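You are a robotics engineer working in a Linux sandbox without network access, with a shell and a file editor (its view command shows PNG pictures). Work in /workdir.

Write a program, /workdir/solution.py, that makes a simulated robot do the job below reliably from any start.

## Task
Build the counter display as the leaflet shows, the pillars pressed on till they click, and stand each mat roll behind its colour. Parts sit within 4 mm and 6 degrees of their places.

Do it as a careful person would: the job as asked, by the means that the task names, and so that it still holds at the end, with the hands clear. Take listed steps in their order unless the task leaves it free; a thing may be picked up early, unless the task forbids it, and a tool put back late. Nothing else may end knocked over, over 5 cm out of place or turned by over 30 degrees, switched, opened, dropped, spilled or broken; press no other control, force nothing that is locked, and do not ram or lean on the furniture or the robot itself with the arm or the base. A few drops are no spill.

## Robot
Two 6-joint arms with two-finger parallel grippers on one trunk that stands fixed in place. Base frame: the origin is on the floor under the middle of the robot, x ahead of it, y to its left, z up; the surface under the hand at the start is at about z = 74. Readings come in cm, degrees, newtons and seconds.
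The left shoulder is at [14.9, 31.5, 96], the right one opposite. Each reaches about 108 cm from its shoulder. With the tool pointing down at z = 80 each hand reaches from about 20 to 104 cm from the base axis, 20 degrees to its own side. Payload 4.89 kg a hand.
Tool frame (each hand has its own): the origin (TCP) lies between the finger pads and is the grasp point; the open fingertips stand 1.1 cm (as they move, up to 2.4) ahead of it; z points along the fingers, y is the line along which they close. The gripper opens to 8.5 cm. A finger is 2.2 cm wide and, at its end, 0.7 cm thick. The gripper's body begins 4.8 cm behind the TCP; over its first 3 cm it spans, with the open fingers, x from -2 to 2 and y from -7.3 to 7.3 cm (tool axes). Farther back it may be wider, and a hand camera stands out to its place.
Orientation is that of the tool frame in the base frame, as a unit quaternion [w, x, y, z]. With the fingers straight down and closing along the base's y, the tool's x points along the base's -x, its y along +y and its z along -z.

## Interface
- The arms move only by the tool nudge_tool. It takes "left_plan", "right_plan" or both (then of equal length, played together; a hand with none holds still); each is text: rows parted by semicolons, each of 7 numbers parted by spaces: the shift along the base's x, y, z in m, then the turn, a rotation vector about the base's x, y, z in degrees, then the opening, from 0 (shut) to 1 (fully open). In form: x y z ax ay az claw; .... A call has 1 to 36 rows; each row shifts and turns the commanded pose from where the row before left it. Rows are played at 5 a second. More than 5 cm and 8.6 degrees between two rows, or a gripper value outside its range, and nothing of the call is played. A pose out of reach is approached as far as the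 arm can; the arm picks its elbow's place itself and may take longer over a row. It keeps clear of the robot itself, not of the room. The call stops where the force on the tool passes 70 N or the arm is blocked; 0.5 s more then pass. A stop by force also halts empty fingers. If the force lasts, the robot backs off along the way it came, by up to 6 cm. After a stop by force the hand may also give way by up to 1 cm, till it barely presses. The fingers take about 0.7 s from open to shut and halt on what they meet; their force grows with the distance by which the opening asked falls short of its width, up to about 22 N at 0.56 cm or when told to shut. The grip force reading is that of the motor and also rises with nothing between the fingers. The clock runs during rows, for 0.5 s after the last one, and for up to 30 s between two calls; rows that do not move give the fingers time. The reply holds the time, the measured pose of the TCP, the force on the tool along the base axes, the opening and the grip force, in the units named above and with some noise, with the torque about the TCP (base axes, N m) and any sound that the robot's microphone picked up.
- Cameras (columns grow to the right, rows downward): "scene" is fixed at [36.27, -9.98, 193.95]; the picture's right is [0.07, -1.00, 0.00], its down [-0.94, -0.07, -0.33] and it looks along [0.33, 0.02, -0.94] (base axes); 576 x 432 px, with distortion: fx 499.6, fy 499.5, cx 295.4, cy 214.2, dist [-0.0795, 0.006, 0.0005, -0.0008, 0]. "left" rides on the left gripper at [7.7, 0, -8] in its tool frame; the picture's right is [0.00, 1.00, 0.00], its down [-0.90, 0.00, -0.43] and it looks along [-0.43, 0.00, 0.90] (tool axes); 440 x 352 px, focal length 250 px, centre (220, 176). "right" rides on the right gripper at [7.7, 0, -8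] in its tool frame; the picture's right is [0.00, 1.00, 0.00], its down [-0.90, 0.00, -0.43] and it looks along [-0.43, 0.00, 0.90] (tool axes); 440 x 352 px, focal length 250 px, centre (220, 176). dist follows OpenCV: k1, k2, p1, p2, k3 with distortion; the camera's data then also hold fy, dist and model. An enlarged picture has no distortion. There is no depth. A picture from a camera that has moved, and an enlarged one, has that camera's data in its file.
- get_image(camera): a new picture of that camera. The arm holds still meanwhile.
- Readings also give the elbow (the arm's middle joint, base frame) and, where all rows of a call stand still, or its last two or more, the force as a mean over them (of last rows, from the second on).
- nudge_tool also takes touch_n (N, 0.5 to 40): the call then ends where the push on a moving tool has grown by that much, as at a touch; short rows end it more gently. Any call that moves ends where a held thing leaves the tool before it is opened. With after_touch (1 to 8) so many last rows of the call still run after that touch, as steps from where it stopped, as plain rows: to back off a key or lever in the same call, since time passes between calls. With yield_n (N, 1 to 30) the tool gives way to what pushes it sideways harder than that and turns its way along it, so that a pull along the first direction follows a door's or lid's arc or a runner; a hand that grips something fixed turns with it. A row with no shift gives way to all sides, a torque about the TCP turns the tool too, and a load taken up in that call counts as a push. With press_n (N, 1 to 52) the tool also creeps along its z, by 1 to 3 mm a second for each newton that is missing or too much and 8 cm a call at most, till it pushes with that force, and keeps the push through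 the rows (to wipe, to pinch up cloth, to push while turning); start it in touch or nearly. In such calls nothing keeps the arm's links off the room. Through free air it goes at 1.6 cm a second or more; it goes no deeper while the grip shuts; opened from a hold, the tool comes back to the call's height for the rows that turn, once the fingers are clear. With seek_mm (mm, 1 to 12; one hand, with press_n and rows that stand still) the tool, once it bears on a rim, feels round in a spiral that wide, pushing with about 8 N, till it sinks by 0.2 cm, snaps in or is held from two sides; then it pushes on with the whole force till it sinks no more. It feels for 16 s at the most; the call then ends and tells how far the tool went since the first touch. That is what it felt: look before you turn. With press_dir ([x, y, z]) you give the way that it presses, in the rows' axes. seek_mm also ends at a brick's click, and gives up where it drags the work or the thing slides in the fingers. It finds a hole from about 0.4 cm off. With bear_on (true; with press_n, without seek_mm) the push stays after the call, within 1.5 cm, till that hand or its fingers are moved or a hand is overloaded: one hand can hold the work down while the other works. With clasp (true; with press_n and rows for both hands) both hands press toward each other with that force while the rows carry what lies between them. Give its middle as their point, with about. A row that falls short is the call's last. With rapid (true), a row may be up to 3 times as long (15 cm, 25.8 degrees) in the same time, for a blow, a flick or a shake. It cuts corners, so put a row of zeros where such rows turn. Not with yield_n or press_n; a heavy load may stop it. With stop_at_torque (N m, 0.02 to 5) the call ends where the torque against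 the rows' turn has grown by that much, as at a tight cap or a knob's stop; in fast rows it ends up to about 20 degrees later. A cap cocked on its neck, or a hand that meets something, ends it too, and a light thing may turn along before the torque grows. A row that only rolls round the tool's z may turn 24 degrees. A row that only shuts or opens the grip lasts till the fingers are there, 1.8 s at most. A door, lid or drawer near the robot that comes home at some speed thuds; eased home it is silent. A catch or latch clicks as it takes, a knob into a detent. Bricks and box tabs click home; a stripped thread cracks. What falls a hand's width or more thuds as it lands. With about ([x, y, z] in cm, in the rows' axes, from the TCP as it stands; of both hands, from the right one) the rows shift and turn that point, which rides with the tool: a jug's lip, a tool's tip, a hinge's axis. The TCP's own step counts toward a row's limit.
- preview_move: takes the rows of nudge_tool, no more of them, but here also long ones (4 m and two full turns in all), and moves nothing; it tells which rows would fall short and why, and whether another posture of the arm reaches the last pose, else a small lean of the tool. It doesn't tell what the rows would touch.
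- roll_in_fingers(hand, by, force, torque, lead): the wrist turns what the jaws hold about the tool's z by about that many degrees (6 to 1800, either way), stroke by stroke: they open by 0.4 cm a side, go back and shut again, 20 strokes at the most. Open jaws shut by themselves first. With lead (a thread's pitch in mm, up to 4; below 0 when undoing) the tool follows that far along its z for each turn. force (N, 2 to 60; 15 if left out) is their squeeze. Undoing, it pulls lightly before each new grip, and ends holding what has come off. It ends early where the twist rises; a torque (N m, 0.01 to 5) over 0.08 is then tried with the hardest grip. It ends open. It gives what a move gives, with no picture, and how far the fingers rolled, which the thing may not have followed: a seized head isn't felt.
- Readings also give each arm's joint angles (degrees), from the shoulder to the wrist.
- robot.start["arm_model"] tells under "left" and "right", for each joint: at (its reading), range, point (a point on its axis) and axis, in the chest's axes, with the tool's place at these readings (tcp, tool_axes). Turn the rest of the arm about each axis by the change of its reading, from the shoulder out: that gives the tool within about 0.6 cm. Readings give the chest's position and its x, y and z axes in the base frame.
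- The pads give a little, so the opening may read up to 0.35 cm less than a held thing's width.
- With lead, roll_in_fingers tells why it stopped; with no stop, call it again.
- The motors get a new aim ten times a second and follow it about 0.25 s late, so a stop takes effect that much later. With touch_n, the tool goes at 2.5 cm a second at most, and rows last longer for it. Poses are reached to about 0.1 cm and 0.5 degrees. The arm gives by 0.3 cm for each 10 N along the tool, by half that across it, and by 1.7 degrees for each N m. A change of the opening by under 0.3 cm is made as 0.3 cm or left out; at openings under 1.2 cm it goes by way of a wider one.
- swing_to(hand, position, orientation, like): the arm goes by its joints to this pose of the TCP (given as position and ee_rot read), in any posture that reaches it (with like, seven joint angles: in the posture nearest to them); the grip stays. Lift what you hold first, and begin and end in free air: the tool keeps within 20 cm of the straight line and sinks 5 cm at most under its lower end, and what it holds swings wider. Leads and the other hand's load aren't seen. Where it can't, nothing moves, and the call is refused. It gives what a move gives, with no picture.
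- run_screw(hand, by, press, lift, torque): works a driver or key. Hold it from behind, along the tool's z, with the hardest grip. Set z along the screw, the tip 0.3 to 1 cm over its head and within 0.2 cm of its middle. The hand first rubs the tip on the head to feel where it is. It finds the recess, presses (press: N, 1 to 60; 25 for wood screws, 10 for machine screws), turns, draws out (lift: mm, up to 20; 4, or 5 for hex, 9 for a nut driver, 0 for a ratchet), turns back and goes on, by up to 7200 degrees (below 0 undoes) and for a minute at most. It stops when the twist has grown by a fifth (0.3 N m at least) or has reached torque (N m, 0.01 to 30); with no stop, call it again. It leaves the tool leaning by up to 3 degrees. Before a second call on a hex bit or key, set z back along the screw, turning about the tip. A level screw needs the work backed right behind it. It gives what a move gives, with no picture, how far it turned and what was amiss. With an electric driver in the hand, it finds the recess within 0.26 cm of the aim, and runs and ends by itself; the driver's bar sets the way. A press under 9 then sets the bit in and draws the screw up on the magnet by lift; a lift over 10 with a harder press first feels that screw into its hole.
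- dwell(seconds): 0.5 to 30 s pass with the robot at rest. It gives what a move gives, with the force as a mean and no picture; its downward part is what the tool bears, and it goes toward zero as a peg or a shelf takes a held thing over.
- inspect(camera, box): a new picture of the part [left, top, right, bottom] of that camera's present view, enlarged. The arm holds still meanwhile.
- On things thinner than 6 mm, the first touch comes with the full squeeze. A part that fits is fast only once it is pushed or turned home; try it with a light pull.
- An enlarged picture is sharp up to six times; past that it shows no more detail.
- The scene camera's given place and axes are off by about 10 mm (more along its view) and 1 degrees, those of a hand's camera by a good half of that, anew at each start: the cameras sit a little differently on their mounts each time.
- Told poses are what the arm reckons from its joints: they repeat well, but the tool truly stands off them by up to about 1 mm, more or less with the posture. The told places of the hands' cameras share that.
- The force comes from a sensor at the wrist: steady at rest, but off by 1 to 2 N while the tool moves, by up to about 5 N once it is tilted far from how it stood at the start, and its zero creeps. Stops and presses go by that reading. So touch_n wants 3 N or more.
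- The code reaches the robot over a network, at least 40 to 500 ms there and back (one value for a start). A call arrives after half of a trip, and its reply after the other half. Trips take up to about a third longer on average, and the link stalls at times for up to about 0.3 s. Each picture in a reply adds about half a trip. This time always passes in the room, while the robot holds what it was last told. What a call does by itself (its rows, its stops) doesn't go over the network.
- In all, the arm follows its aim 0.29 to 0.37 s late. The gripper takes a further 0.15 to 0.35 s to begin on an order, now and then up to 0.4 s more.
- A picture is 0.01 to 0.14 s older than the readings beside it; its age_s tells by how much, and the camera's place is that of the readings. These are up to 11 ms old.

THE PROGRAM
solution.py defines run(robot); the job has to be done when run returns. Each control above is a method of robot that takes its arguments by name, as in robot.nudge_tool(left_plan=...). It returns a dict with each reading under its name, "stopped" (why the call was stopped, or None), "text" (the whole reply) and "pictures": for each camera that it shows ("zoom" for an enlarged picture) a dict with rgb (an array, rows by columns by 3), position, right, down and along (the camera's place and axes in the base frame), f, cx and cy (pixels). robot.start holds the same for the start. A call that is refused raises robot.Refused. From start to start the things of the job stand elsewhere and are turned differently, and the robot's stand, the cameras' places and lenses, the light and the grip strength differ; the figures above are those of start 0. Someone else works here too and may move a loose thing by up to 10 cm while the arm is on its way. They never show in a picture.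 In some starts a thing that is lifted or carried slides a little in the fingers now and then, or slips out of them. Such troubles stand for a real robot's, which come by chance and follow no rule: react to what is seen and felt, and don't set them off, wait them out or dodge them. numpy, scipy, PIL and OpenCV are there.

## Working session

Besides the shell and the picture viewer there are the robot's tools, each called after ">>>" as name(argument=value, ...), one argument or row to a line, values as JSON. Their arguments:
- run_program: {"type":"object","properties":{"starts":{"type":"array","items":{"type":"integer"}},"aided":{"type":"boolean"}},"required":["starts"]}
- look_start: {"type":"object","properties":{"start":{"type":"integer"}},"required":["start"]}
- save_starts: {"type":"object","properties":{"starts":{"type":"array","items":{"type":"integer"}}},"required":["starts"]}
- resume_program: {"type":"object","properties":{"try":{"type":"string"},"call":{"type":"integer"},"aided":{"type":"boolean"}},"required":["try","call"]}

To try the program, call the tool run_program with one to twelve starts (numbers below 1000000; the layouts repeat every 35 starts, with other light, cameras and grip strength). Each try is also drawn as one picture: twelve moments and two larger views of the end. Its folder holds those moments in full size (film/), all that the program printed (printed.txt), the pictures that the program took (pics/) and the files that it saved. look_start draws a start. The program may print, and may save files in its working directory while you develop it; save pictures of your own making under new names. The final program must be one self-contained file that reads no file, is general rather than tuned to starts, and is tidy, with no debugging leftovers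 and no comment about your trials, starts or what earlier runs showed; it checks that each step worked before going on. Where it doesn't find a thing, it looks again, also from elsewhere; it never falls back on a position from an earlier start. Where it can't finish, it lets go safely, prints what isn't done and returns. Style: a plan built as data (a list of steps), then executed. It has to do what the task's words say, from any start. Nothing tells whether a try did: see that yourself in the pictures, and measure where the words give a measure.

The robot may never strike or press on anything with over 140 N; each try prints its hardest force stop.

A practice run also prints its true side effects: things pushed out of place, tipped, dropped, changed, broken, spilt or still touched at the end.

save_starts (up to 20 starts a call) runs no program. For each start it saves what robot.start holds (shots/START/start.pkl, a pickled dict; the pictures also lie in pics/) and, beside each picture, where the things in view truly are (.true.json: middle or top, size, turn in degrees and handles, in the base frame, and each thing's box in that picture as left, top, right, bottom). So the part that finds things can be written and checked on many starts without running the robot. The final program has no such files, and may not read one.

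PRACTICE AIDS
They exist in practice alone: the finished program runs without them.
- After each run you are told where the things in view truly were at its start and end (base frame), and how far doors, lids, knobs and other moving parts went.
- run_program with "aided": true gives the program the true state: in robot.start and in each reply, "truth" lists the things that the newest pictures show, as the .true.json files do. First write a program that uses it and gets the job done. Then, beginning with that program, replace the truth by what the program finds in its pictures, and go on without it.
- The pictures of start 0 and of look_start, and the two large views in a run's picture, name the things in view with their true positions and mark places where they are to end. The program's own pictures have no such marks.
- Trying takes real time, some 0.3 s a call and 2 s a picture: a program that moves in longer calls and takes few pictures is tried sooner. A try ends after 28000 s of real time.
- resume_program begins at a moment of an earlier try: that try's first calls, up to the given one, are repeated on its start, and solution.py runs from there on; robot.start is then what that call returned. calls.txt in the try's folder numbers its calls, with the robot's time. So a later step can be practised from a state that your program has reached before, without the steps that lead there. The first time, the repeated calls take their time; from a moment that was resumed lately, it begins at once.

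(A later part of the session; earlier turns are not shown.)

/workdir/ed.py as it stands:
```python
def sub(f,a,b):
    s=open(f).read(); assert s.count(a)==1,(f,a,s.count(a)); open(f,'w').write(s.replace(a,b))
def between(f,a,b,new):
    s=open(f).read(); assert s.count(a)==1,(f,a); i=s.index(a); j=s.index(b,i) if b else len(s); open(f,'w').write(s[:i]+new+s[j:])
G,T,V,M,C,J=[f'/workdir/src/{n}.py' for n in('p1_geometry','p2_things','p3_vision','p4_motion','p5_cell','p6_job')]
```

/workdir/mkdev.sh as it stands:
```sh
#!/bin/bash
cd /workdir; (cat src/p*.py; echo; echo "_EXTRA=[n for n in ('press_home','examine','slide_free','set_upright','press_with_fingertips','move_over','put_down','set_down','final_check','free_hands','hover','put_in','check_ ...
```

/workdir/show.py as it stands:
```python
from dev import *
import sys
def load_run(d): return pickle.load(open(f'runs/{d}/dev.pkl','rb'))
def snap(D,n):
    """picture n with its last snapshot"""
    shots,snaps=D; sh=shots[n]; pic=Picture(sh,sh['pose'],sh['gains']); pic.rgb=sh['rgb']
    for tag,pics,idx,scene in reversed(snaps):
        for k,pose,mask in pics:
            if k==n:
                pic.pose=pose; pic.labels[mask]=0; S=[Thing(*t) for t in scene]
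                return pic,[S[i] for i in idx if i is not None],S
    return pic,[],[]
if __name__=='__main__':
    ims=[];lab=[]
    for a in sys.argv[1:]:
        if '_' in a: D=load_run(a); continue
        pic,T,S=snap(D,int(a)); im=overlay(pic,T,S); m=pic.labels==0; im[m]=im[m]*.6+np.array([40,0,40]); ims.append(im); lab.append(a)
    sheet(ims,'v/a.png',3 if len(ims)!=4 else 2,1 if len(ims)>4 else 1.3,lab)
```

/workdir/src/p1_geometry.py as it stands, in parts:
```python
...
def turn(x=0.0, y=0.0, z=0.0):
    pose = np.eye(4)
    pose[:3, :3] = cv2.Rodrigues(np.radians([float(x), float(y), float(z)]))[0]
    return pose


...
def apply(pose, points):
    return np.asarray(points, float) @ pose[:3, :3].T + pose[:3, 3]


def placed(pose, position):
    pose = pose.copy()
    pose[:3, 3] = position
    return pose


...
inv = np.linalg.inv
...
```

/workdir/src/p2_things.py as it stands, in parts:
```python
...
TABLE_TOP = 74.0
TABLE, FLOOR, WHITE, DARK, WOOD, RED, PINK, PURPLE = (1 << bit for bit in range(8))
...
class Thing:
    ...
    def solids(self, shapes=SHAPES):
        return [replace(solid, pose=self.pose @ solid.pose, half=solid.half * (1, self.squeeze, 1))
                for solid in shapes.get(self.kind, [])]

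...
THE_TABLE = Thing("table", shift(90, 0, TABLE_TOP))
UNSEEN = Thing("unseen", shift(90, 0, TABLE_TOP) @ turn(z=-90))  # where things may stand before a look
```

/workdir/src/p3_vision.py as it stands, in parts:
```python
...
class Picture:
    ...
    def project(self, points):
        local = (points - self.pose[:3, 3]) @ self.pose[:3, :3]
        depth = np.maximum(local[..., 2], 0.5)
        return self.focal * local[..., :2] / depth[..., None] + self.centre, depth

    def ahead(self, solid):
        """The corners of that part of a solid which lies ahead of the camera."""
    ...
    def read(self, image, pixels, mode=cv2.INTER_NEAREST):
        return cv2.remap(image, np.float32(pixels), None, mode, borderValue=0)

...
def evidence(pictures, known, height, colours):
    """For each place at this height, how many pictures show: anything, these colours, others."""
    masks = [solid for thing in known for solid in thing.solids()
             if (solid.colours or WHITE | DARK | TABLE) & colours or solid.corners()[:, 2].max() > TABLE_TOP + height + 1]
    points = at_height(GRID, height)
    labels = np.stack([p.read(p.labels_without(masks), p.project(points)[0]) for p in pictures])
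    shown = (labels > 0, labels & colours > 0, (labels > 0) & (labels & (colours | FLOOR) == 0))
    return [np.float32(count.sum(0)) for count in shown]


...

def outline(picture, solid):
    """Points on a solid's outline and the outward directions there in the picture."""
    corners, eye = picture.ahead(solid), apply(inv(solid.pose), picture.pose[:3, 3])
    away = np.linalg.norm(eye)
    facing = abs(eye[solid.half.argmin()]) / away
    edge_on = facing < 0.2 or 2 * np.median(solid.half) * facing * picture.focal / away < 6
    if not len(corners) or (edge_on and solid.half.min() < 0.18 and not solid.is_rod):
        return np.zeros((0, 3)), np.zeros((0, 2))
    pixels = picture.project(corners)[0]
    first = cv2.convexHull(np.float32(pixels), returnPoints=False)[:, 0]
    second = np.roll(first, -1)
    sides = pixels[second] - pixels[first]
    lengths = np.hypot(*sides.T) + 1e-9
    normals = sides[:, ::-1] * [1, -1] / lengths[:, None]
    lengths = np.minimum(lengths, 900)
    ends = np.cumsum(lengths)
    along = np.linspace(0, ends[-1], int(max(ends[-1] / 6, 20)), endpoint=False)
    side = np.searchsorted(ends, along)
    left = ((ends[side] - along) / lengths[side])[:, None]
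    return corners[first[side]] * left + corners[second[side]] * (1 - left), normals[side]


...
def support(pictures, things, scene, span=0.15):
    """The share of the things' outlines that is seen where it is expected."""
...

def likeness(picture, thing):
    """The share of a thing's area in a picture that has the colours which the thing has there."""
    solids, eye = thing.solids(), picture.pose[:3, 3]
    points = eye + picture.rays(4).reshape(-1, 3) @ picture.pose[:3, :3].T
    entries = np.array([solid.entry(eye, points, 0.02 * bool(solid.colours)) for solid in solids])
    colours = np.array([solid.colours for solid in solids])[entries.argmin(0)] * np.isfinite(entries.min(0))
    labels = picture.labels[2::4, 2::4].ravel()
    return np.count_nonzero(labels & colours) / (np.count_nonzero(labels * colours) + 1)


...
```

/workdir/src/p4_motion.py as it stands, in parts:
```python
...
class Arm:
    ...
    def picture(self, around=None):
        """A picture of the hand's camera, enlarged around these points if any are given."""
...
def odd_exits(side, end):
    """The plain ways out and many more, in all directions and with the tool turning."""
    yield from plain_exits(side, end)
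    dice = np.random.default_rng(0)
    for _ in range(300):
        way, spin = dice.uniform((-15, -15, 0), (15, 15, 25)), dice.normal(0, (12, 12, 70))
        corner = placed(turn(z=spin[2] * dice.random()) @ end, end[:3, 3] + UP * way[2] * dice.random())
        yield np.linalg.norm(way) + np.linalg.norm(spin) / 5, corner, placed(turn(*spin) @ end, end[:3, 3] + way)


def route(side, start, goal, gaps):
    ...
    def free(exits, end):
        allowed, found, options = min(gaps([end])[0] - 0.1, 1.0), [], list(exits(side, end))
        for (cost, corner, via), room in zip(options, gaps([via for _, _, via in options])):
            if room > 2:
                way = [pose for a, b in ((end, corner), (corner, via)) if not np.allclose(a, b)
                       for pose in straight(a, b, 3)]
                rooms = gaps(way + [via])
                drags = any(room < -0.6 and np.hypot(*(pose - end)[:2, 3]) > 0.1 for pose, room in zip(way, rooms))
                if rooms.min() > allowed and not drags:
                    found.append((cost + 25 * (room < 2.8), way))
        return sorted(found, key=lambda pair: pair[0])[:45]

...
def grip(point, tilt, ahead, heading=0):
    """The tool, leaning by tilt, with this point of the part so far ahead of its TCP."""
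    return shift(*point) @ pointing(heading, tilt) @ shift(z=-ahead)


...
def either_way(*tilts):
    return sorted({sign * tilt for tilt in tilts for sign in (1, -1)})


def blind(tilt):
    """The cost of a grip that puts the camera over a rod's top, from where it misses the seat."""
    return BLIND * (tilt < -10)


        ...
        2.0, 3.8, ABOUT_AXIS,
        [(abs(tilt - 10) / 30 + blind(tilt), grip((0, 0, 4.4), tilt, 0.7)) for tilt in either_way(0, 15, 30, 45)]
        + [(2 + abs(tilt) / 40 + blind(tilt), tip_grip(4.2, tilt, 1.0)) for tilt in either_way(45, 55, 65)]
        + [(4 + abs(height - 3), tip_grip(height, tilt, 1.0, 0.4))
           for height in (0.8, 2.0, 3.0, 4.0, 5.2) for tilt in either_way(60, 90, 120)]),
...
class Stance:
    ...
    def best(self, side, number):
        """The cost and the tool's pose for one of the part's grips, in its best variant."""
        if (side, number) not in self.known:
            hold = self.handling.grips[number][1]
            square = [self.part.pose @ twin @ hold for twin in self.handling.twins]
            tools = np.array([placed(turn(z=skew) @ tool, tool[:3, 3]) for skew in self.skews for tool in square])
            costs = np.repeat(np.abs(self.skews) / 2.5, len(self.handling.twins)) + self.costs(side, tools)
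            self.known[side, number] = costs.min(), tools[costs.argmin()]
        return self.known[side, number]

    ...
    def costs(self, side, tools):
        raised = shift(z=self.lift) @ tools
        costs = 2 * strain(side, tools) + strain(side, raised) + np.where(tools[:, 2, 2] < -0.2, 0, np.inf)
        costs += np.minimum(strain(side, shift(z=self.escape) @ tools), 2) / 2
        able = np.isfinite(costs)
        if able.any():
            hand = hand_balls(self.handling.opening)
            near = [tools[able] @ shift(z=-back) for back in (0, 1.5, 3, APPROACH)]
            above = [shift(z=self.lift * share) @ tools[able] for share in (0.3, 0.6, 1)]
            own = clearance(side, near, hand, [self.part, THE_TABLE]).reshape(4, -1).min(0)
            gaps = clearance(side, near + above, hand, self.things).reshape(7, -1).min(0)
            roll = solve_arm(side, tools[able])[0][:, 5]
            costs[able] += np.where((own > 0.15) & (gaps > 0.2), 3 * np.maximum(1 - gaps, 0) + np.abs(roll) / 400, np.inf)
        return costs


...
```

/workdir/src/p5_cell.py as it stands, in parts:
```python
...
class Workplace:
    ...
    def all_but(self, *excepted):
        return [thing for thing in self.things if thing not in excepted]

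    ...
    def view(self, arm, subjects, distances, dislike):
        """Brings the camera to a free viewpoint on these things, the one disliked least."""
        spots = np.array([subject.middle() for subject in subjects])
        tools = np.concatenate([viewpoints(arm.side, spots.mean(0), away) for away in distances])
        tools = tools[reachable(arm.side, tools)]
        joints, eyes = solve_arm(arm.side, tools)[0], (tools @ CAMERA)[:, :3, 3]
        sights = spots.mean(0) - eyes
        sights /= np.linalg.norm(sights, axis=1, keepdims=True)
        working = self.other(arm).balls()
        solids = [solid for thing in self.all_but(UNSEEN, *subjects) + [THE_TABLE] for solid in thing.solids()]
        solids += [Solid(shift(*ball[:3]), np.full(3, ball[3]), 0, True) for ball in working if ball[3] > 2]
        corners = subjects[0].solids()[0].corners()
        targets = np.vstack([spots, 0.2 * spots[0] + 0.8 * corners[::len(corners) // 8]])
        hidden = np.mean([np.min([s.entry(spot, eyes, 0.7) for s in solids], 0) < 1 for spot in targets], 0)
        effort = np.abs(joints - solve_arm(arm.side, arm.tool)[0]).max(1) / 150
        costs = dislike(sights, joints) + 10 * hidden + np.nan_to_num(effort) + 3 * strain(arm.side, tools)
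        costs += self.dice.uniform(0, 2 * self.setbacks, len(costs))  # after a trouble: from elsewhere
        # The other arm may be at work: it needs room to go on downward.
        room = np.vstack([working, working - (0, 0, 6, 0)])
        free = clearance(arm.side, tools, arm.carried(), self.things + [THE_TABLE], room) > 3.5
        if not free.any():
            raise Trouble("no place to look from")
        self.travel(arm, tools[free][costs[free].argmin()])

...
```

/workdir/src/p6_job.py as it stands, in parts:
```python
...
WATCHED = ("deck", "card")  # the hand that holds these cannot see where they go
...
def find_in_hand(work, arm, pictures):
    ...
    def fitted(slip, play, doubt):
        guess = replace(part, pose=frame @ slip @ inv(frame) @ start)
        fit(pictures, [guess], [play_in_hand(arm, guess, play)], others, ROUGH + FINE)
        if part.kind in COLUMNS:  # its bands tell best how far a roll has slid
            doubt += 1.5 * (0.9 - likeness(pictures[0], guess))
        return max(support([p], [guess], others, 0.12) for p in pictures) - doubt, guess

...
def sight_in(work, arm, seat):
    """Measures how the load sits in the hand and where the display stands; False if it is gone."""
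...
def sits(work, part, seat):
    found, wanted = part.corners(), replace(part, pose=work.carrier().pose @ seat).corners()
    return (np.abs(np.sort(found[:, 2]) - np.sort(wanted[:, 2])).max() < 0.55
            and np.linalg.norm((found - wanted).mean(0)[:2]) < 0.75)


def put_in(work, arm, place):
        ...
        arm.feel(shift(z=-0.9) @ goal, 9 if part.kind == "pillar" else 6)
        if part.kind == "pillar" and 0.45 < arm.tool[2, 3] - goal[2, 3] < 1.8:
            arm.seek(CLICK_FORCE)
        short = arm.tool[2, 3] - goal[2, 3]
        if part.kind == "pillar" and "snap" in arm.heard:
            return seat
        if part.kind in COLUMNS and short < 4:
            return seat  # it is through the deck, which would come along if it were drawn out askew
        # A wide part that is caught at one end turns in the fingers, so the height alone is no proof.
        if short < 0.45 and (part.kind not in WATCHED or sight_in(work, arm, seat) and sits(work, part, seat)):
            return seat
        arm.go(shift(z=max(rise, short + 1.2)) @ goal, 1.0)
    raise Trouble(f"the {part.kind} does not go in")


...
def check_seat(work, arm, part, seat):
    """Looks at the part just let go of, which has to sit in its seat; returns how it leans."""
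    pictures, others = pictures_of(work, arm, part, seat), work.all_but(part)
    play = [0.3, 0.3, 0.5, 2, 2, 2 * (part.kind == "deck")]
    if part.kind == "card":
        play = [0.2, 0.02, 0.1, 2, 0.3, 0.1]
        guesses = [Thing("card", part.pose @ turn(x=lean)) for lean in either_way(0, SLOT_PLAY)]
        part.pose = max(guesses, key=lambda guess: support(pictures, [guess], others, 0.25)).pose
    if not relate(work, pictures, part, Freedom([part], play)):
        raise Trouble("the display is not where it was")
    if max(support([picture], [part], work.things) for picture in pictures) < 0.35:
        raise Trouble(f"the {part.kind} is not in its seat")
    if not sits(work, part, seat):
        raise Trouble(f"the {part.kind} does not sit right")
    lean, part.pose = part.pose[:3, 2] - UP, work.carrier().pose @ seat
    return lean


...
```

```bash
cd /workdir && python3 - <<'E'
from ed import *
between(V,'def outline(picture, solid):','    pixels = picture.project(corners)[0]\n    first','''def shows_edge_on(picture, solid, thickness):
    """Whether a solid is a board thinner than this whose face hardly shows in the picture."""
    eye = apply(inv(solid.pose), picture.pose[:3, 3])
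    away = np.linalg.norm(eye)
    facing = abs(eye[solid.half.argmin()]) / away
    breadth = 2 * np.median(solid.half) * facing * picture.focal / away
    return not solid.is_rod and 2 * solid.half.min() < thickness and (facing < 0.2 or breadth < 6)


def outline(picture, solid):
    """Points on a solid's outline and the outward directions there in the picture."""
    corners = picture.ahead(solid)
    if not len(corners) or shows_edge_on(picture, solid, 0.35):
        return np.zeros((0, 3)), np.zeros((0, 2))
''')
sub(V,'''def likeness(picture, thing):''','''def best_support(pictures, part, scene, span=0.15):
    """A part's support in its best picture. A card's edge does not show a slip along its faces."""
    telling = [picture for picture in pictures if not shows_edge_on(picture, part.solids()[0], 0.5)]
    return max((support([picture], [part], scene, span) for picture in telling), default=0)


def likeness(picture, thing):''')
sub(J,"return max(support([p], [guess], others, 0.12) for p in pictures) - doubt, guess","return best_support(pictures, guess, others, 0.12) - doubt, guess")
sub(J,"if max(support([picture], [part], work.things) for picture in pictures) < 0.35:","if best_support(pictures, part, work.things) < 0.35:")
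E
python3 t79.py 038,039,040,041; python3 t81.py 038,039,040,041; cat mkinj.sh; ./mkdev.sh
```

```text
038_start73 56 est 3.22 truth 3 y 0.31 
038_start80 74 est 2.98 truth 3 y 0.42 
038_start80 76 est 3.05 truth 3 y 0.42 
038_start80 78 est -1.73 truth -2 y -0.19 
039_start83 63 est 1.54 truth 2 y 0.21 
039_start84 67 est -2.15 truth -2 y -0.29 
041_start94 95 est 1.94 truth 2 y 0.19 
51 rms 0.18 max 0.55
137 rms [0.06 0.06 0.05] max [0.16 0.27 0.19] own [0.   0.28 0.76] watch [0.61 0.69 0.82] ok 1.0
[('038_start72', 53, array([-0.16, -0.27, -0.19]))]
#!/bin/bash
cd /workdir; ./mkdev.sh; sed "s/__ODDS__/$1/; s/__SEED__/${2:-0}/" inject.py >> solution.py; python3 -m py_compile solution.py
```

```bash
cd /workdir && python3 - <<'E'
from ed import *
sub(V,'''    masks = [solid for thing in known for solid in thing.solids()
             if (solid.colours or WHITE | DARK | TABLE) & colours or solid.corners()[:, 2].max() > TABLE_TOP + height + 1]
''','''    masks = [solid for thing in known for solid in thing.solids()
             if (solid.colours or WHITE | DARK | TABLE) & colours
             or solid.corners()[:, 2].max() > TABLE_TOP + height + 1]
''')
sub(M,'''        yield np.linalg.norm(way) + np.linalg.norm(spin) / 5, corner, placed(turn(*spin) @ end, end[:3, 3] + way)
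''','''        last = placed(turn(*spin) @ end, end[:3, 3] + way)
        yield np.linalg.norm(way) + np.linalg.norm(spin) / 5, corner, last
''')
sub(M,'''                drags = any(room < -0.6 and np.hypot(*(pose - end)[:2, 3]) > 0.1 for pose, room in zip(way, rooms))
''','''                drags = any(gap < -0.6 and np.hypot(*(pose - end)[:2, 3]) > 0.1
                            for pose, gap in zip(way, rooms))
''')
sub(M,'''        [(abs(tilt - 10) / 30 + blind(tilt), grip((0, 0, 4.4), tilt, 0.7)) for tilt in either_way(0, 15, 30, 45)]
''','''        [(abs(tilt - 10) / 30 + blind(tilt), grip((0, 0, 4.4), tilt, 0.7))
         for tilt in either_way(0, 15, 30, 45)]
''')
sub(M,'''            tools = np.array([placed(turn(z=skew) @ tool, tool[:3, 3]) for skew in self.skews for tool in square])
''','''            tools = np.array([placed(turn(z=skew) @ tool, tool[:3, 3])
                              for skew in self.skews for tool in square])
''')
sub(M,'''            costs[able] += np.where((own > 0.15) & (gaps > 0.2), 3 * np.maximum(1 - gaps, 0) + np.abs(roll) / 400, np.inf)
''','''            fits = (own > 0.15) & (gaps > 0.2)
            costs[able] += np.where(fits, 3 * np.maximum(1 - gaps, 0) + np.abs(roll) / 400, np.inf)
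''')
sub(C,'''        solids = [solid for thing in self.all_but(UNSEEN, *subjects) + [THE_TABLE] for solid in thing.solids()]
''','''        around = self.all_but(UNSEEN, *subjects) + [THE_TABLE]
        solids = [solid for thing in around for solid in thing.solids()]
''')
sub(J,'''        # A wide part that is caught at one end turns in the fingers, so the height alone is no proof.
        if short < 0.45 and (part.kind not in WATCHED or sight_in(work, arm, seat) and sits(work, part, seat)):
            return seat
''','''        if short < 0.45 and part.kind not in WATCHED:
            return seat
        # A wide part that is caught at one end turns in the fingers, so the height alone is no proof.
        if short < 0.45 and sight_in(work, arm, seat) and sits(work, part, seat):
            return seat
''')
E
./mkdev.sh; awk 'length>110 {print FILENAME": "FNR": "length}' src/*.py; cat src/p*.py > /tmp/final.py; python3 - <<'E'
import ast,re,collections
s=open('/tmp/final.py').read(); t=ast.parse(s)
names=collections.Counter(re.findall(r'[A-Za-z_]\w*',s))
defs=set()
for n in ast.walk(t):
    if isinstance(n,(ast.FunctionDef,ast.ClassDef)): defs.add(n.name)
    elif isinstance(n,ast.Name) and isinstance(n.ctx,ast.Store): defs.add(n.id)
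    elif isinstance(n,ast.Attribute) and isinstance(n.ctx,ast.Store): defs.add(n.attr)
    elif isinstance(n,ast.alias): defs.add(n.asname or n.name)
print([d for d in defs if names[d]<2])
for f in ast.walk(t):
    if isinstance(f,ast.FunctionDef):
        loads={n.id for n in ast.walk(f) if isinstance(n,ast.Name) and isinstance(n.ctx,ast.Load)}
        st={n.id for n in ast.walk(f) if isinstance(n,ast.Name) and isinstance(n.ctx,ast.Store)}|{a.arg for a in f.args.args}
        u=st-loads-{'_','self'}
        if u: print(f.name,u)
print(len(re.findall(r'\n\n\n\n',s)))
E
```

```text
['run']
1
```

>>> run_program(
  starts=[94,80,122,123,124,125,126,127,128,129,140,141],
  aided=true,
)

```text
start 94: the program ran to its end; ended at 593 s after 258 calls; force stops 0; side effects: none; picture: runs/042_start94/film.png
truly, at the start (base frame, cm): display base middle [80.2, 0.3, 75.5], turned -104.0 degrees; mat roll middle [83.0, 28.3, 82.1], turned 60.0 degrees; mat roll middle [77.1, 22.5, 82.1], turned 110.0 degrees; header card middle [96.4, 27.1, 83.1], turned -104.0 degrees; mat roll middle [77.2, 34.1, 82.1], turned -90.0 degrees; mat roll middle [82.9, 22.5, 82.1], turned 160.0 degrees; hole deck middle [87.3, -36.5, 75.3], turned 82.0 degrees; mat roll middle [83.0, 34.1, 82.1], turned -40.0 degrees; mat roll middle [77.2, 28.3, 82.1], turned 10.0 degrees; pillar middle [75.2, -16.6, 75.0], turned 12.0 degrees; pillar middle [75.0, -28.2, 77.5], turned -108.0 degrees; pillar middle [66.8, -13.7, 77.5], turned -109.0 degrees; pillar middle [63.6, -33.3, 75.0], turned 24.0 degrees
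truly, at the end (base frame, cm): display base middle [80.1, 0.2, 75.5], turned -104.0 degrees; mat roll middle [77.3, 7.0, 82.7], turned 0.0 degrees; mat roll middle [83.1, 5.5, 82.7], turned 6.0 degrees; header card middle [85.7, -1.2, 90.1], turned 76.0 degrees; mat roll middle [81.8, -0.2, 82.7], turned -104.0 degrees; mat roll middle [76.1, 1.3, 82.7], turned 55.0 degrees; hole deck middle [80.1, 0.2, 83.3], turned -104.0 degrees; mat roll middle [80.2, -5.8, 82.7], turned 65.0 degrees; mat roll middle [74.5, -4.4, 82.7], turned -25.0 degrees; pillar middle [72.0, -8.4, 79.6], turned -164.0 degrees; pillar middle [77.2, 11.7, 79.6], turned -78.0 degrees; pillar middle [88.2, 8.9, 79.6], turned -94.0 degrees; pillar middle [83.0, -11.3, 79.6], turned -164.0 degrees
The display is built.

start 80: the program ran to its end; ended at 667 s after 262 calls; force stops 0; side effects: none; picture: runs/042_start80/film.png
truly, at the start (base frame, cm): display base middle [85.3, -6.1, 75.5], turned 5.0 degrees; mat roll middle [77.6, 28.5, 82.1], turned 74.0 degrees; mat roll middle [73.4, 21.5, 82.1], turned 124.0 degrees; header card middle [92.9, 32.9, 83.1], turned -119.0 degrees; mat roll middle [70.5, 32.8, 82.1], turned -76.0 degrees; mat roll middle [79.0, 22.9, 82.1], turned 174.0 degrees; hole deck middle [84.9, -34.7, 75.3], turned 62.0 degrees; mat roll middle [76.2, 34.2, 82.1], turned -26.0 degrees; mat roll middle [71.9, 27.1, 82.1], turned 24.0 degrees; pillar middle [66.7, -14.5, 75.0], turned -165.0 degrees; pillar middle [61.3, -19.5, 77.5], turned -73.0 degrees; pillar middle [67.9, -26.1, 75.0], turned 134.0 degrees; pillar middle [61.6, -28.4, 77.5], turned -84.0 degrees
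truly, at the end (base frame, cm): display base middle [85.1, -5.7, 75.5], turned 7.0 degrees; mat roll middle [79.7, -10.6, 82.7], turned 51.0 degrees; mat roll middle [79.1, -4.8, 82.7], turned 86.0 degrees; header card middle [84.4, -0.1, 90.1], turned -173.0 degrees; mat roll middle [85.6, -9.9, 82.7], turned -114.0 degrees; mat roll middle [84.9, -4.2, 82.7], turned -104.0 degrees; hole deck middle [85.1, -5.8, 83.3], turned 7.0 degrees; mat roll middle [91.3, -9.2, 82.7], turned 71.0 degrees; mat roll middle [90.6, -3.5, 82.7], turned 16.0 degrees; pillar middle [75.5, -12.6, 79.6], turned 158.0 degrees; pillar middle [96.1, -10.1, 79.6], turned -84.0 degrees; pillar middle [74.1, -1.3, 79.6], turned -158.0 degrees; pillar middle [94.7, 1.2, 79.6], turned -63.0 degrees
The display is built.

start 122: the program ran to its end; ended at 589 s after 256 calls; force stops 0; side effects: none; picture: runs/042_start122/film.png
truly, at the start (base frame, cm): display base middle [82.0, 0.0, 75.5], turned -90.0 degrees; mat roll middle [85.9, 28.3, 82.1], turned 78.0 degrees; mat roll middle [82.1, 21.0, 82.1], turned 128.0 degrees; header card middle [106.9, 27.5, 83.1], turned -84.0 degrees; mat roll middle [78.6, 32.1, 82.1], turned -72.0 degrees; mat roll middle [87.7, 22.8, 82.1], turned 178.0 degrees; hole deck middle [87.9, -30.6, 75.3], turned -106.0 degrees; mat roll middle [84.1, 33.8, 82.1], turned -22.0 degrees; mat roll middle [80.4, 26.5, 82.1], turned 28.0 degrees; pillar middle [69.7, -5.8, 75.0], turned 129.0 degrees; pillar middle [72.1, -16.5, 75.0], turned -152.0 degrees; pillar middle [71.9, -28.2, 75.0], turned -175.0 degrees; pillar middle [69.7, -34.0, 77.5], turned -81.0 degrees; roll holder middle [83.1, 27.4, 75.6], turned -72.0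 degrees
truly, at the end (base frame, cm): display base middle [82.0, 0.0, 75.5], turned -90.0 degrees; mat roll middle [77.9, 6.0, 82.7], turned 33.0 degrees; mat roll middle [83.6, 6.0, 82.7], turned 83.0 degrees; header card middle [87.6, 0.0, 90.1], turned -90.0 degrees; mat roll middle [83.4, 0.1, 82.7], turned -88.0 degrees; mat roll middle [77.7, 0.1, 82.7], turned -168.0 degrees; hole deck middle [82.0, 0.1, 83.3], turned -90.0 degrees; mat roll middle [83.5, -5.7, 82.7], turned 68.0 degrees; mat roll middle [77.7, -5.6, 82.7], turned 28.0 degrees; pillar middle [76.3, 10.4, 79.6], turned -149.0 degrees; pillar middle [87.7, -10.4, 79.6], turned 150.0 degrees; pillar middle [76.3, -10.4, 79.6], turned 152.0 degrees; pillar middle [87.7, 10.4, 79.6], turned -51.0 degrees
The display is built.

start 123: the program ran to its end; ended at 591 s after 269 calls; force stops 0; side effects: none; picture: runs/042_start123/film.png
truly, at the start (base frame, cm): display base middle [87.5, -4.7, 75.5], turned 84.0 degrees; mat roll middle [83.2, 23.2, 82.1], turned 30.0 degrees; mat roll middle [75.3, 21.1, 82.1], turned 80.0 degrees; header card middle [104.0, 26.7, 83.1], turned -84.0 degrees; mat roll middle [81.1, 31.1, 82.1], turned -120.0 degrees; mat roll middle [80.3, 18.2, 82.1], turned 130.0 degrees; hole deck middle [96.2, -39.1, 75.3], turned -108.0 degrees; mat roll middle [86.1, 28.2, 82.1], turned -70.0 degrees; mat roll middle [78.2, 26.1, 82.1], turned -20.0 degrees; pillar middle [82.8, -20.6, 77.5], turned -105.0 degrees; pillar middle [72.5, -23.8, 77.5], turned -97.0 degrees; pillar middle [78.4, -32.8, 77.5], turned -83.0 degrees; pillar middle [73.2, -39.3, 77.5], turned -116.0 degrees; roll holder middle [80.7, 24.7, 75.6], turned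 -120.0 degrees
truly, at the end (base frame, cm): display base middle [87.4, -4.8, 75.5], turned 84.0 degrees; mat roll middle [85.2, -10.5, 82.7], turned -22.0 degrees; header card middle [81.8, -4.3, 90.1], turned -96.0 degrees; mat roll middle [85.8, -4.7, 82.7], turned -171.0 degrees; mat roll middle [91.6, -5.4, 82.7], turned 169.0 degrees; hole deck middle [87.5, -4.8, 83.3], turned 84.0 degrees; mat roll middle [86.4, 1.1, 82.7], turned -121.0 degrees; mat roll middle [92.2, 0.5, 82.7], turned -87.0 degrees; pillar middle [94.3, 4.9, 79.6], turned -89.0 degrees; pillar middle [82.9, 6.2, 79.6], turned -59.0 degrees; pillar middle [80.6, -14.5, 79.6], turned -92.0 degrees
The display is built.

start 124: the program ran to its end; ended at 595 s after 255 calls; force stops 0; side effects: none; picture: runs/042_start124/film.png
truly, at the start (base frame, cm): display base middle [77.9, -12.9, 75.5], turned -177.0 degrees; mat roll middle [76.1, 13.1, 82.1], turned 46.0 degrees; mat roll middle [69.1, 8.9, 82.1], turned 96.0 degrees; header card middle [94.5, 11.4, 83.1], turned -87.0 degrees; mat roll middle [71.9, 20.1, 82.1], turned -104.0 degrees; mat roll middle [74.7, 7.4, 82.1], turned 146.0 degrees; hole deck middle [83.8, -40.3, 75.3], turned -161.0 degrees; mat roll middle [77.6, 18.7, 82.1], turned -54.0 degrees; mat roll middle [70.5, 14.5, 82.1], turned -4.0 degrees; pillar middle [63.9, -26.4, 77.5], turned -97.0 degrees; pillar middle [67.0, -32.8, 77.5], turned -105.0 degrees; pillar middle [73.7, -25.2, 77.5], turned -101.0 degrees; pillar middle [66.1, -46.1, 77.5], turned -56.0 degrees; roll holder middle [73.3, 13.8, 75.6], turned -104.0 degrees; card holder middle [94.5, 11.4, 75.7], turned -87.0 degrees
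truly, at the end (base frame, cm): display base middle [77.8, -12.9, 75.5], turned -177.0 degrees; mat roll middle [83.4, -8.2, 82.7], turned 64.0 degrees; mat roll middle [83.6, -14.1, 82.7], turned 69.0 degrees; header card middle [78.2, -18.5, 90.1], turned 3.0 degrees; mat roll middle [77.5, -8.7, 82.7], turned -86.0 degrees; mat roll middle [77.9, -14.3, 82.7], turned 134.0 degrees; hole deck middle [77.8, -12.8, 83.3], turned -177.0 degrees; mat roll middle [71.8, -8.9, 82.7], turned -86.0 degrees; mat roll middle [72.1, -14.7, 82.7], turned -16.0 degrees; pillar middle [88.6, -18.0, 79.6], turned -94.0 degrees; pillar middle [67.8, -19.2, 79.6], turned -101.0 degrees; pillar middle [67.1, -7.8, 79.6], turned -82.0 degrees; pillar middle [87.9, -6.6, 79.6], turned -23.0 degrees
The display is built.

start 125: the program ran to its end; ended at 618 s after 269 calls; force stops 0; side effects: none; picture: runs/042_start125/film.png
truly, at the start (base frame, cm): display base middle [81.2, 11.0, 75.5], turned -107.0 degrees; mat roll middle [79.9, 40.3, 82.1], turned 75.0 degrees; mat roll middle [75.8, 33.2, 82.1], turned 125.0 degrees; header card middle [92.5, 39.7, 83.1], turned -89.0 degrees; mat roll middle [72.8, 44.4, 82.1], turned -75.0 degrees; mat roll middle [81.4, 34.7, 82.1], turned 175.0 degrees; hole deck middle [86.6, -21.0, 75.3], turned -79.0 degrees; mat roll middle [78.4, 45.9, 82.1], turned -25.0 degrees; mat roll middle [74.3, 38.8, 82.1], turned 25.0 degrees; pillar middle [66.2, 3.7, 75.0], turned -83.0 degrees; pillar middle [67.2, -9.7, 77.5], turned -53.0 degrees; pillar middle [66.5, -15.7, 75.0], turned 117.0 degrees; pillar middle [63.6, -25.4, 75.0], turned -10.0 degrees
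truly, at the end (base frame, cm): display base middle [81.0, 11.0, 75.5], turned -107.0 degrees; mat roll middle [78.8, 17.9, 82.7], turned 1.0 degrees; mat roll middle [84.3, 16.1, 82.7], turned 3.0 degrees; header card middle [86.4, 9.2, 90.1], turned -107.0 degrees; mat roll middle [82.6, 10.6, 82.7], turned -107.0 degrees; mat roll middle [77.0, 12.3, 82.7], turned 52.0 degrees; hole deck middle [81.0, 11.0, 83.3], turned -108.0 degrees; mat roll middle [80.7, 5.0, 82.7], turned 78.0 degrees; mat roll middle [75.2, 6.8, 82.7], turned -8.0 degrees; pillar middle [72.5, 2.8, 79.6], turned 163.0 degrees; pillar middle [83.4, -0.6, 79.6], turned -168.0 degrees; pillar middle [78.7, 22.6, 79.6], turned -152.0 degrees
The display is built.

start 126: the program ran to its end; ended at 626 s after 274 calls; force stops 0; side effects: none; picture: runs/042_start126/film.png
truly, at the start (base frame, cm): display base middle [79.0, -6.3, 75.5], turned -169.0 degrees; mat roll middle [71.0, 16.6, 82.1], turned 69.0 degrees; mat roll middle [66.1, 10.0, 82.1], turned 119.0 degrees; header card middle [86.2, 25.2, 83.1], turned -106.0 degrees; mat roll middle [64.4, 21.4, 82.1], turned -81.0 degrees; mat roll middle [71.8, 10.8, 82.1], turned 169.0 degrees; hole deck middle [82.3, -31.5, 75.3], turned -85.0 degrees; mat roll middle [70.1, 22.3, 82.1], turned -31.0 degrees; mat roll middle [65.2, 15.7, 82.1], turned 19.0 degrees; pillar middle [64.0, -22.9, 77.5], turned -92.0 degrees; pillar middle [68.9, -22.3, 77.5], turned -76.0 degrees; pillar middle [69.7, -36.9, 75.0], turned 82.0 degrees; pillar middle [64.0, -31.4, 75.0], turned 143.0 degrees; roll holder middle [68.1, 16.1, 75.6], turned -81.0 degrees; card holder middle [86.2, 25.2, 75.7], turned -106.0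 degrees
truly, at the end (base frame, cm): display base middle [79.0, -6.3, 75.5], turned -169.0 degrees; mat roll middle [83.9, -1.1, 82.7], turned 154.0 degrees; mat roll middle [84.9, -6.7, 82.7], turned 84.0 degrees; header card middle [80.1, -11.9, 90.1], turned -169.0 degrees; mat roll middle [78.3, -2.0, 82.7], turned -86.0 degrees; mat roll middle [79.3, -7.7, 82.7], turned 164.0 degrees; hole deck middle [79.0, -6.3, 83.3], turned -169.0 degrees; mat roll middle [72.5, -3.3, 82.7], turned -66.0 degrees; mat roll middle [73.6, -8.9, 82.7], turned -1.0 degrees; pillar middle [88.2, 1.2, 79.6], turned -66.0 degrees; pillar middle [90.3, -10.0, 79.6], turned -66.0 degrees; pillar middle [69.8, -13.9, 79.6], turned -173.0 degrees; pillar middle [67.7, -2.7, 79.6], turned -155.0 degrees
pillar 4 on its stud: the pillar is not where it was
The display is built.

start 127: the program ran to its end; ended at 564 s after 254 calls; force stops 0; side effects: none; picture: runs/042_start127/film.png
truly, at the start (base frame, cm): display base middle [80.7, 3.2, 75.5], turned 79.0 degrees; mat roll middle [70.6, 29.3, 82.1], turned 64.0 degrees; mat roll middle [65.2, 23.2, 82.1], turned 114.0 degrees; header card middle [98.0, 34.7, 83.1], turned -63.0 degrees; mat roll middle [64.4, 34.7, 82.1], turned -86.0 degrees; mat roll middle [71.0, 23.5, 82.1], turned 164.0 degrees; hole deck middle [82.4, -28.2, 75.3], turned -96.0 degrees; mat roll middle [70.2, 35.1, 82.1], turned -36.0 degrees; mat roll middle [64.8, 28.9, 82.1], turned 14.0 degrees; pillar middle [65.7, -4.2, 75.0], turned 155.0 degrees; pillar middle [63.4, -12.9, 77.5], turned -118.0 degrees; pillar middle [68.1, -16.7, 77.5], turned -104.0 degrees; pillar middle [69.9, -22.3, 77.5], turned -114.0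 degrees; roll holder middle [67.7, 29.1, 75.6], turned -86.0 degrees
truly, at the end (base frame, cm): display base middle [80.7, 3.2, 75.5], turned 79.0 degrees; mat roll middle [77.9, -2.1, 82.7], turned -7.0 degrees; mat roll middle [83.6, -3.3, 82.7], turned 88.0 degrees; header card middle [75.1, 4.4, 90.1], turned -101.0 degrees; mat roll middle [79.1, 3.5, 82.7], turned -142.0 degrees; mat roll middle [84.7, 2.4, 82.7], turned -177.0 degrees; hole deck middle [80.6, 3.3, 83.3], turned 79.0 degrees; mat roll middle [80.2, 9.3, 82.7], turned -92.0 degrees; mat roll middle [85.9, 8.3, 82.7], turned -87.0 degrees; pillar middle [73.1, -5.9, 79.6], turned -161.0 degrees; pillar middle [77.1, 14.5, 79.6], turned -85.0 degrees; pillar middle [84.3, -8.1, 79.6], turned -110.0 degrees
The display is built.

start 128: the program ran to its end; ended at 588 s after 267 calls; force stops 0; side effects: none; picture: runs/042_start128/film.png
truly, at the start (base frame, cm): display base middle [88.8, -1.1, 75.5], turned -11.0 degrees; mat roll middle [77.9, 22.3, 82.1], turned 74.0 degrees; mat roll middle [73.7, 15.2, 82.1], turned 124.0 degrees; header card middle [95.2, 33.7, 83.1], turned -96.0 degrees; mat roll middle [70.9, 26.5, 82.1], turned -76.0 degrees; mat roll middle [79.3, 16.6, 82.1], turned 174.0 degrees; hole deck middle [91.7, -28.2, 75.3], turned -66.0 degrees; mat roll middle [76.5, 27.9, 82.1], turned -26.0 degrees; mat roll middle [72.3, 20.9, 82.1], turned 24.0 degrees; pillar middle [68.0, -17.8, 77.5], turned -79.0 degrees; pillar middle [76.0, -17.9, 77.5], turned -90.0 degrees; pillar middle [68.2, -26.3, 77.5], turned -60.0 degrees; pillar middle [73.9, -35.9, 75.0], turned -171.0 degrees; roll holder middle [75.1, 21.6, 75.6], turned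 -76.0 degrees; card holder middle [95.2, 33.7, 75.7], turned -96.0 degrees
truly, at the end (base frame, cm): display base middle [88.8, -1.0, 75.5], turned -11.0 degrees; mat roll middle [83.5, 1.7, 82.7], turned 17.0 degrees; mat roll middle [82.4, -4.0, 82.7], turned 112.0 degrees; header card middle [90.0, 4.5, 90.1], turned 169.0 degrees; mat roll middle [87.9, -5.1, 82.7], turned -102.0 degrees; mat roll middle [89.1, 0.4, 82.7], turned 163.0 degrees; hole deck middle [88.8, -1.1, 83.3], turned -11.0 degrees; mat roll middle [94.8, -0.6, 82.7], turned 51.0 degrees; mat roll middle [93.6, -6.4, 82.7], turned -18.0 degrees; pillar middle [79.7, 6.6, 79.6], turned -60.0 degrees; pillar middle [100.1, 2.5, 79.6], turned -86.0 degrees; pillar middle [97.8, -8.7, 79.6], turned -41.0 degrees; pillar middle [77.5, -4.6, 79.6], turned -56.0 degrees
The display is built.

start 129: the program ran to its end; ended at 646 s after 261 calls; force stops 0; side effects: none; picture: runs/042_start129/film.png
truly, at the start (base frame, cm): display base middle [80.2, 0.3, 75.5], turned -104.0 degrees; mat roll middle [83.0, 28.3, 82.1], turned 60.0 degrees; mat roll middle [77.1, 22.5, 82.1], turned 110.0 degrees; header card middle [96.4, 27.1, 83.1], turned -104.0 degrees; mat roll middle [77.2, 34.1, 82.1], turned -90.0 degrees; mat roll middle [82.9, 22.5, 82.1], turned 160.0 degrees; hole deck middle [87.3, -36.5, 75.3], turned 82.0 degrees; mat roll middle [83.0, 34.1, 82.1], turned -40.0 degrees; mat roll middle [77.2, 28.3, 82.1], turned 10.0 degrees; pillar middle [75.2, -16.6, 75.0], turned 12.0 degrees; pillar middle [75.0, -28.2, 77.5], turned -108.0 degrees; pillar middle [66.8, -13.7, 77.5], turned -109.0 degrees; pillar middle [63.6, -33.3, 75.0], turned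 24.0 degrees; roll holder middle [80.1, 28.3, 75.6], turned -90.0 degrees; card holder middle [96.4, 27.1, 75.7], turned -104.0 degrees
truly, at the end (base frame, cm): display base middle [80.0, 0.2, 75.5], turned -104.0 degrees; mat roll middle [77.5, 7.0, 82.7], turned 1.0 degrees; mat roll middle [82.9, 5.6, 82.7], turned 6.0 degrees; header card middle [85.5, -1.1, 90.1], turned 76.0 degrees; mat roll middle [81.6, -0.2, 82.7], turned -105.0 degrees; mat roll middle [76.0, 1.3, 82.7], turned 55.0 degrees; hole deck middle [80.0, 0.3, 83.3], turned -104.0 degrees; mat roll middle [80.1, -5.6, 82.7], turned 65.0 degrees; mat roll middle [74.4, -4.3, 82.7], turned -19.0 degrees; pillar middle [72.0, -8.4, 79.6], turned -165.0 degrees; pillar middle [77.1, 11.7, 79.6], turned -77.0 degrees; pillar middle [88.1, 8.9, 79.6], turned -94.0 degrees; pillar middle [83.0, -11.2, 79.6], turned -165.0 degrees
The display is built.

start 140: the program ran to its end; ended at 676 s after 267 calls; force stops 0; side effects: none; picture: runs/042_start140/film.png
truly, at the start (base frame, cm): display base middle [83.1, -6.9, 75.5], turned 144.0 degrees; mat roll middle [73.5, 18.1, 82.1], turned 25.0 degrees; mat roll middle [65.4, 16.7, 82.1], turned 75.0 degrees; header card middle [96.4, 25.0, 83.1], turned -93.0 degrees; mat roll middle [72.1, 26.2, 82.1], turned -125.0 degrees; mat roll middle [70.2, 13.3, 82.1], turned 125.0 degrees; hole deck middle [87.0, -38.2, 75.3], turned 133.0 degrees; mat roll middle [76.9, 22.8, 82.1], turned -75.0 degrees; mat roll middle [68.8, 21.4, 82.1], turned -25.0 degrees; pillar middle [64.3, -16.5, 75.0], turned 0.0 degrees; pillar middle [64.4, -20.5, 77.5], turned -96.0 degrees; pillar middle [67.8, -29.6, 75.0], turned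 140.0 degrees; pillar middle [60.7, -27.8, 77.5], turned -93.0 degrees
truly, at the end (base frame, cm): display base middle [83.0, -6.9, 75.5], turned 144.0 degrees; mat roll middle [86.7, -11.7, 82.7], turned -57.0 degrees; mat roll middle [90.1, -7.0, 82.7], turned 68.0 degrees; header card middle [79.6, -11.6, 90.1], turned -36.0 degrees; mat roll middle [82.0, -8.3, 82.7], turned -39.0 degrees; mat roll middle [85.5, -3.6, 82.7], turned 119.0 degrees; hole deck middle [83.0, -7.0, 83.3], turned 144.0 degrees; mat roll middle [80.7, -0.1, 82.7], turned -92.0 degrees; mat roll middle [77.3, -4.9, 82.7], turned -46.0 degrees; pillar middle [77.9, 3.8, 79.6], turned -157.0 degrees; pillar middle [88.0, -17.6, 79.6], turned -102.0 degrees; pillar middle [71.2, -5.4, 79.6], turned -156.0 degrees; pillar middle [94.7, -8.4, 79.6], turned -84.0 degrees
The display is built.

start 141: the program ran to its end; ended at 638 s after 294 calls; force stops 0; side effects: none; picture: runs/042_start141/film.png
truly, at the start (base frame, cm): display base middle [85.3, -6.6, 75.5], turned -83.0 degrees; mat roll middle [86.0, 19.9, 82.1], turned 76.0 degrees; mat roll middle [82.1, 12.7, 82.1], turned 126.0 degrees; header card middle [102.0, 22.4, 83.1], turned -93.0 degrees; mat roll middle [78.8, 23.9, 82.1], turned -74.0 degrees; mat roll middle [87.6, 14.3, 82.1], turned 176.0 degrees; hole deck middle [88.1, -35.9, 75.3], turned 19.0 degrees; mat roll middle [84.4, 25.5, 82.1], turned -24.0 degrees; mat roll middle [80.5, 18.3, 82.1], turned 26.0 degrees; pillar middle [68.6, -20.8, 75.0], turned -139.0 degrees; pillar middle [66.2, -28.1, 77.5], turned -81.0 degrees; pillar middle [70.2, -30.1, 77.5], turned -71.0 degrees; pillar middle [68.9, -40.1, 77.5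], turned -72.0 degrees
truly, at the end (base frame, cm): display base middle [85.3, -6.6, 75.5], turned -83.0 degrees; mat roll middle [80.6, -1.3, 82.7], turned 38.0 degrees; mat roll middle [86.2, -0.6, 82.7], turned 103.0 degrees; header card middle [91.0, -5.8, 90.1], turned -83.0 degrees; mat roll middle [87.0, -6.4, 82.7], turned -112.0 degrees; mat roll middle [81.1, -7.2, 82.7], turned -161.0 degrees; hole deck middle [85.3, -6.6, 83.3], turned -83.0 degrees; mat roll middle [81.8, -12.8, 82.7], turned -32.0 degrees; mat roll middle [87.5, -12.2, 82.7], turned -27.0 degrees; pillar middle [80.9, -17.7, 79.6], turned 142.0 degrees; pillar middle [89.7, 4.4, 79.6], turned -59.0 degrees; pillar middle [92.2, -16.2, 79.6], turned -64.0 degrees; pillar middle [78.4, 3.0, 79.6], turned -35.0 degrees
The display is built.
```

```bash
cd /workdir && python3 sm.py 042; cp -r src src_042; grep -h FINAL runs/042_start{123,125,127}/log.txt | cut -c1-250; sed -n '/STEP pillar 4/,/STEP the deck/p' runs/042_start126/log.txt | cut -c1-220
```

```text
start80 P1:R30 P2:R15(seek) P3:R45 P4:L45 do:R0 fp:L30 bp:R20 fp:L20 bp:L20 fr:L20 br:L20 hc:L20 666.6s  | pill0.06/0x4 deck0.10/0x1 roll0.16/0x6 card0.06/0x1 
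start94 P1:L15 P2:R15 P3:R45 P4:R65 do:R-0 bp:L20 bp:L20 br:L20 fp:L20 fp:L20 fr:L20 hc:L-55 592.8s  | pill0.13/0x4 deck0.00/0x1 roll0.20/0x6 card0.07/0x1 
start122 P1:R30 P2:R45 P3:L45 P4:L45 do:R-15 bp:L20 bp:L20 fp:L20 br:L20 fp:L20 fr:L20 hc:L55 589.0s  | pill0.05/0x4 deck0.10/0x1 roll0.22/0x6 card0.10/0x1 
start123 P1:L15 P2:R15 P3:R15 P4:R15(seek) do:R-45R-0(moved) fr:R20 fp:R30 fp:L30 br:L20 bp:L20 bp:L20 hc:L55 591.0s  | pill0.16/0x4 deck0.10/0x1 roll0.16/0x6 card0.12/0x1 
start124 P1:R15 P2:R15 P3:R15 P4:R15 do:R-0 br:R20 fr:L20 bp:L20 fp:L20 bp:L20 fp:L20 hc:L40 594.8s  | pill0.14/0x4 deck0.10/0x1 roll0.20/0x6 card0.14/0x1 
start125 P1:L15(seek) P2:R45 P3:R45(seek) P4:L65 do:R-30 bp:L20 bp:L20 br:L20 fp:L20 fp:L20 fr:L20 hc:L0(slid0.8/0) 617.7s  | pill0.14/0x4 deck0.00/0x1 roll0.17/0x6 card0.14/0x1 
start126 P1:L15 P2:R15 P3:R45 P4:R45x0(! the pillar is not where it was) P4:R60 do:R-0 br:R20 fr:L20 bp:L20 fp:L20 bp:L20 fp:L20 hc:L20 625.7s  | pill0.12/0x4 deck0.00/0x1 roll0.20/0x6 card0.01/0x1 
start127 P1:L15 P2:L15 P3:L15 P4:R45 do:R0 fr:R20 fp:R20 fp:L20 br:L20 bp:L20 bp:L20 hc:L20 563.5s  | pill0.10/0x4 deck0.14/0x1 roll0.21/0x6 card0.11/0x1 
start128 P1:L30 P2:R30 P3:L15 P4:R-60 do:R30 fp:R20 bp:L30 fp:R20 bp:R20 fr:R20 br:L20 hc:L20 588.4s  | pill0.18/0x4 deck0.10/0x1 roll0.19/0x6 card0.15/0x1 
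start129 P1:L15 P2:R15 P3:R45 P4:R65 do:R-0 bp:L20 bp:L20 br:L20 fp:L20 fp:L20 fr:L20 hc:L-55 645.5s  | pill0.13/0x4 deck0.10/0x1 roll0.23/0x6 card0.08/0x1 
start140 P1:R15 P2:R15 P3:R45 P4:R45 do:R-0 fr:R20 br:R20 fp:L20 bp:L20 fp:L20 bp:R20 hc:L40(slid0.7/1) 675.9s  | pill0.08/0x4 deck0.10/0x1 roll0.13/0x6 card0.10/0x1 
start141 P1:R15 P2:R15 P3:R15 P4:L45 do:R-15 bp:R20 bp:L20 fp:L20 br:L20 fp:L20 fr:L20 hc:L55x4 638.1s  | pill0.10/0x4 deck0.00/0x1 roll0.18/0x6 card0.11/0x1 
 591.0 #269 FINAL card 0.12/0 deck 0.10/0 pill 0.08/0 pill 0.11/0 pill 0.11/0 pill 0.16/0 roll 0.03/0 roll 0.04/0 roll 0.07/0 roll 0.10/0 roll 0.12/0 roll 0.16/0
 617.7 #269 FINAL card 0.14/0 deck 0.00/0 pill 0.05/0 pill 0.09/0 pill 0.12/0 pill 0.14/0 roll 0.07/0 roll 0.08/0 roll 0.10/0 roll 0.14/0 roll 0.15/0 roll 0.17/0
 563.5 #254 FINAL card 0.11/0 deck 0.14/0 pill 0.05/0 pill 0.05/0 pill 0.06/0 pill 0.10/0 roll 0.03/0 roll 0.11/0 roll 0.12/0 roll 0.12/0 roll 0.15/0 roll 0.21/0
 209.8 #82  STEP pillar 4 on its stud
 215.8 #84     settle pillar True pic 21 moved [0 0 0] sup 0.93 err [-.10 -.05 0] tilt 90.0/90
 215.8 #84    examine -> 
 223.2 #85    PICK pillar right grip 10 tilt 45 at [69.13 -40.47 75] cost 0.2
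 223.2 #86     settle pillar False pic 22 moved [0 0 0] sup 0.00 err [-1.50 -8.25 0] tilt 90.0/90
 223.2 #86     !! pick_up Trouble the pillar is not where it was
 223.2 #86  free_hands -> 
 261.3 #100   settle pillar False pic 23 moved [0 0 0] sup 0.00 err [-1.50 -8.25 0] tilt 90.0/90
 261.3 #100  LOCATE True base* 0.92 pill* 0.85 pill* 0.89 pill* 0.79 deck 0.99 leaf 0.79 card 0.83 red  0.65 pink 0.78 purp 0.66 red  0.55 pink 0.74 purp 0.63 roll 0.95 pill 0.94
 261.3 #100 STEP pillar 4 on its stud
 281.5 #103    settle pillar True pic 29 moved [0 0 0] sup 0.95 err [-.03 -.05 0] tilt 90.0/90
 281.5 #103   examine -> 
 285.0 #104   PICK pillar right grip 28 tilt 60 at [70.61 -32.27 75] cost 1.1
 285.0 #105    settle pillar True pic 30 moved [.03 -.01 0] sup 0.95 err [0 -.07 0] tilt 90.0/90
 289.1 #107    . r 5 None   p [71.16, -28.2, 76.98] F [-0.8, -2.4, -0.9] gap 3.81
 298.7 #112   sight True pic 31 inhand [-.02 -.03 -.05] [.04 .14 0] sup 0.89 carrier [0 .06] 0.08 sup 0.92 err [-.05 -.04 -.06] tilt 0.2/0 | err [-.06 -.05 0] yaw -0.3
 302.7 #114   . r 9    p [67.8, -14.24, 80.22] F [3.2, -1.5, 6.4] gap 2.0
 304.5 #115   . r 20  heard snap p [67.77, -14.29, 80.08] F [3.7, -1.0, 4.7] gap 2.0
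 304.5 #115  press_home -> True
 309.2 #118 STEP the deck on the pillars
```

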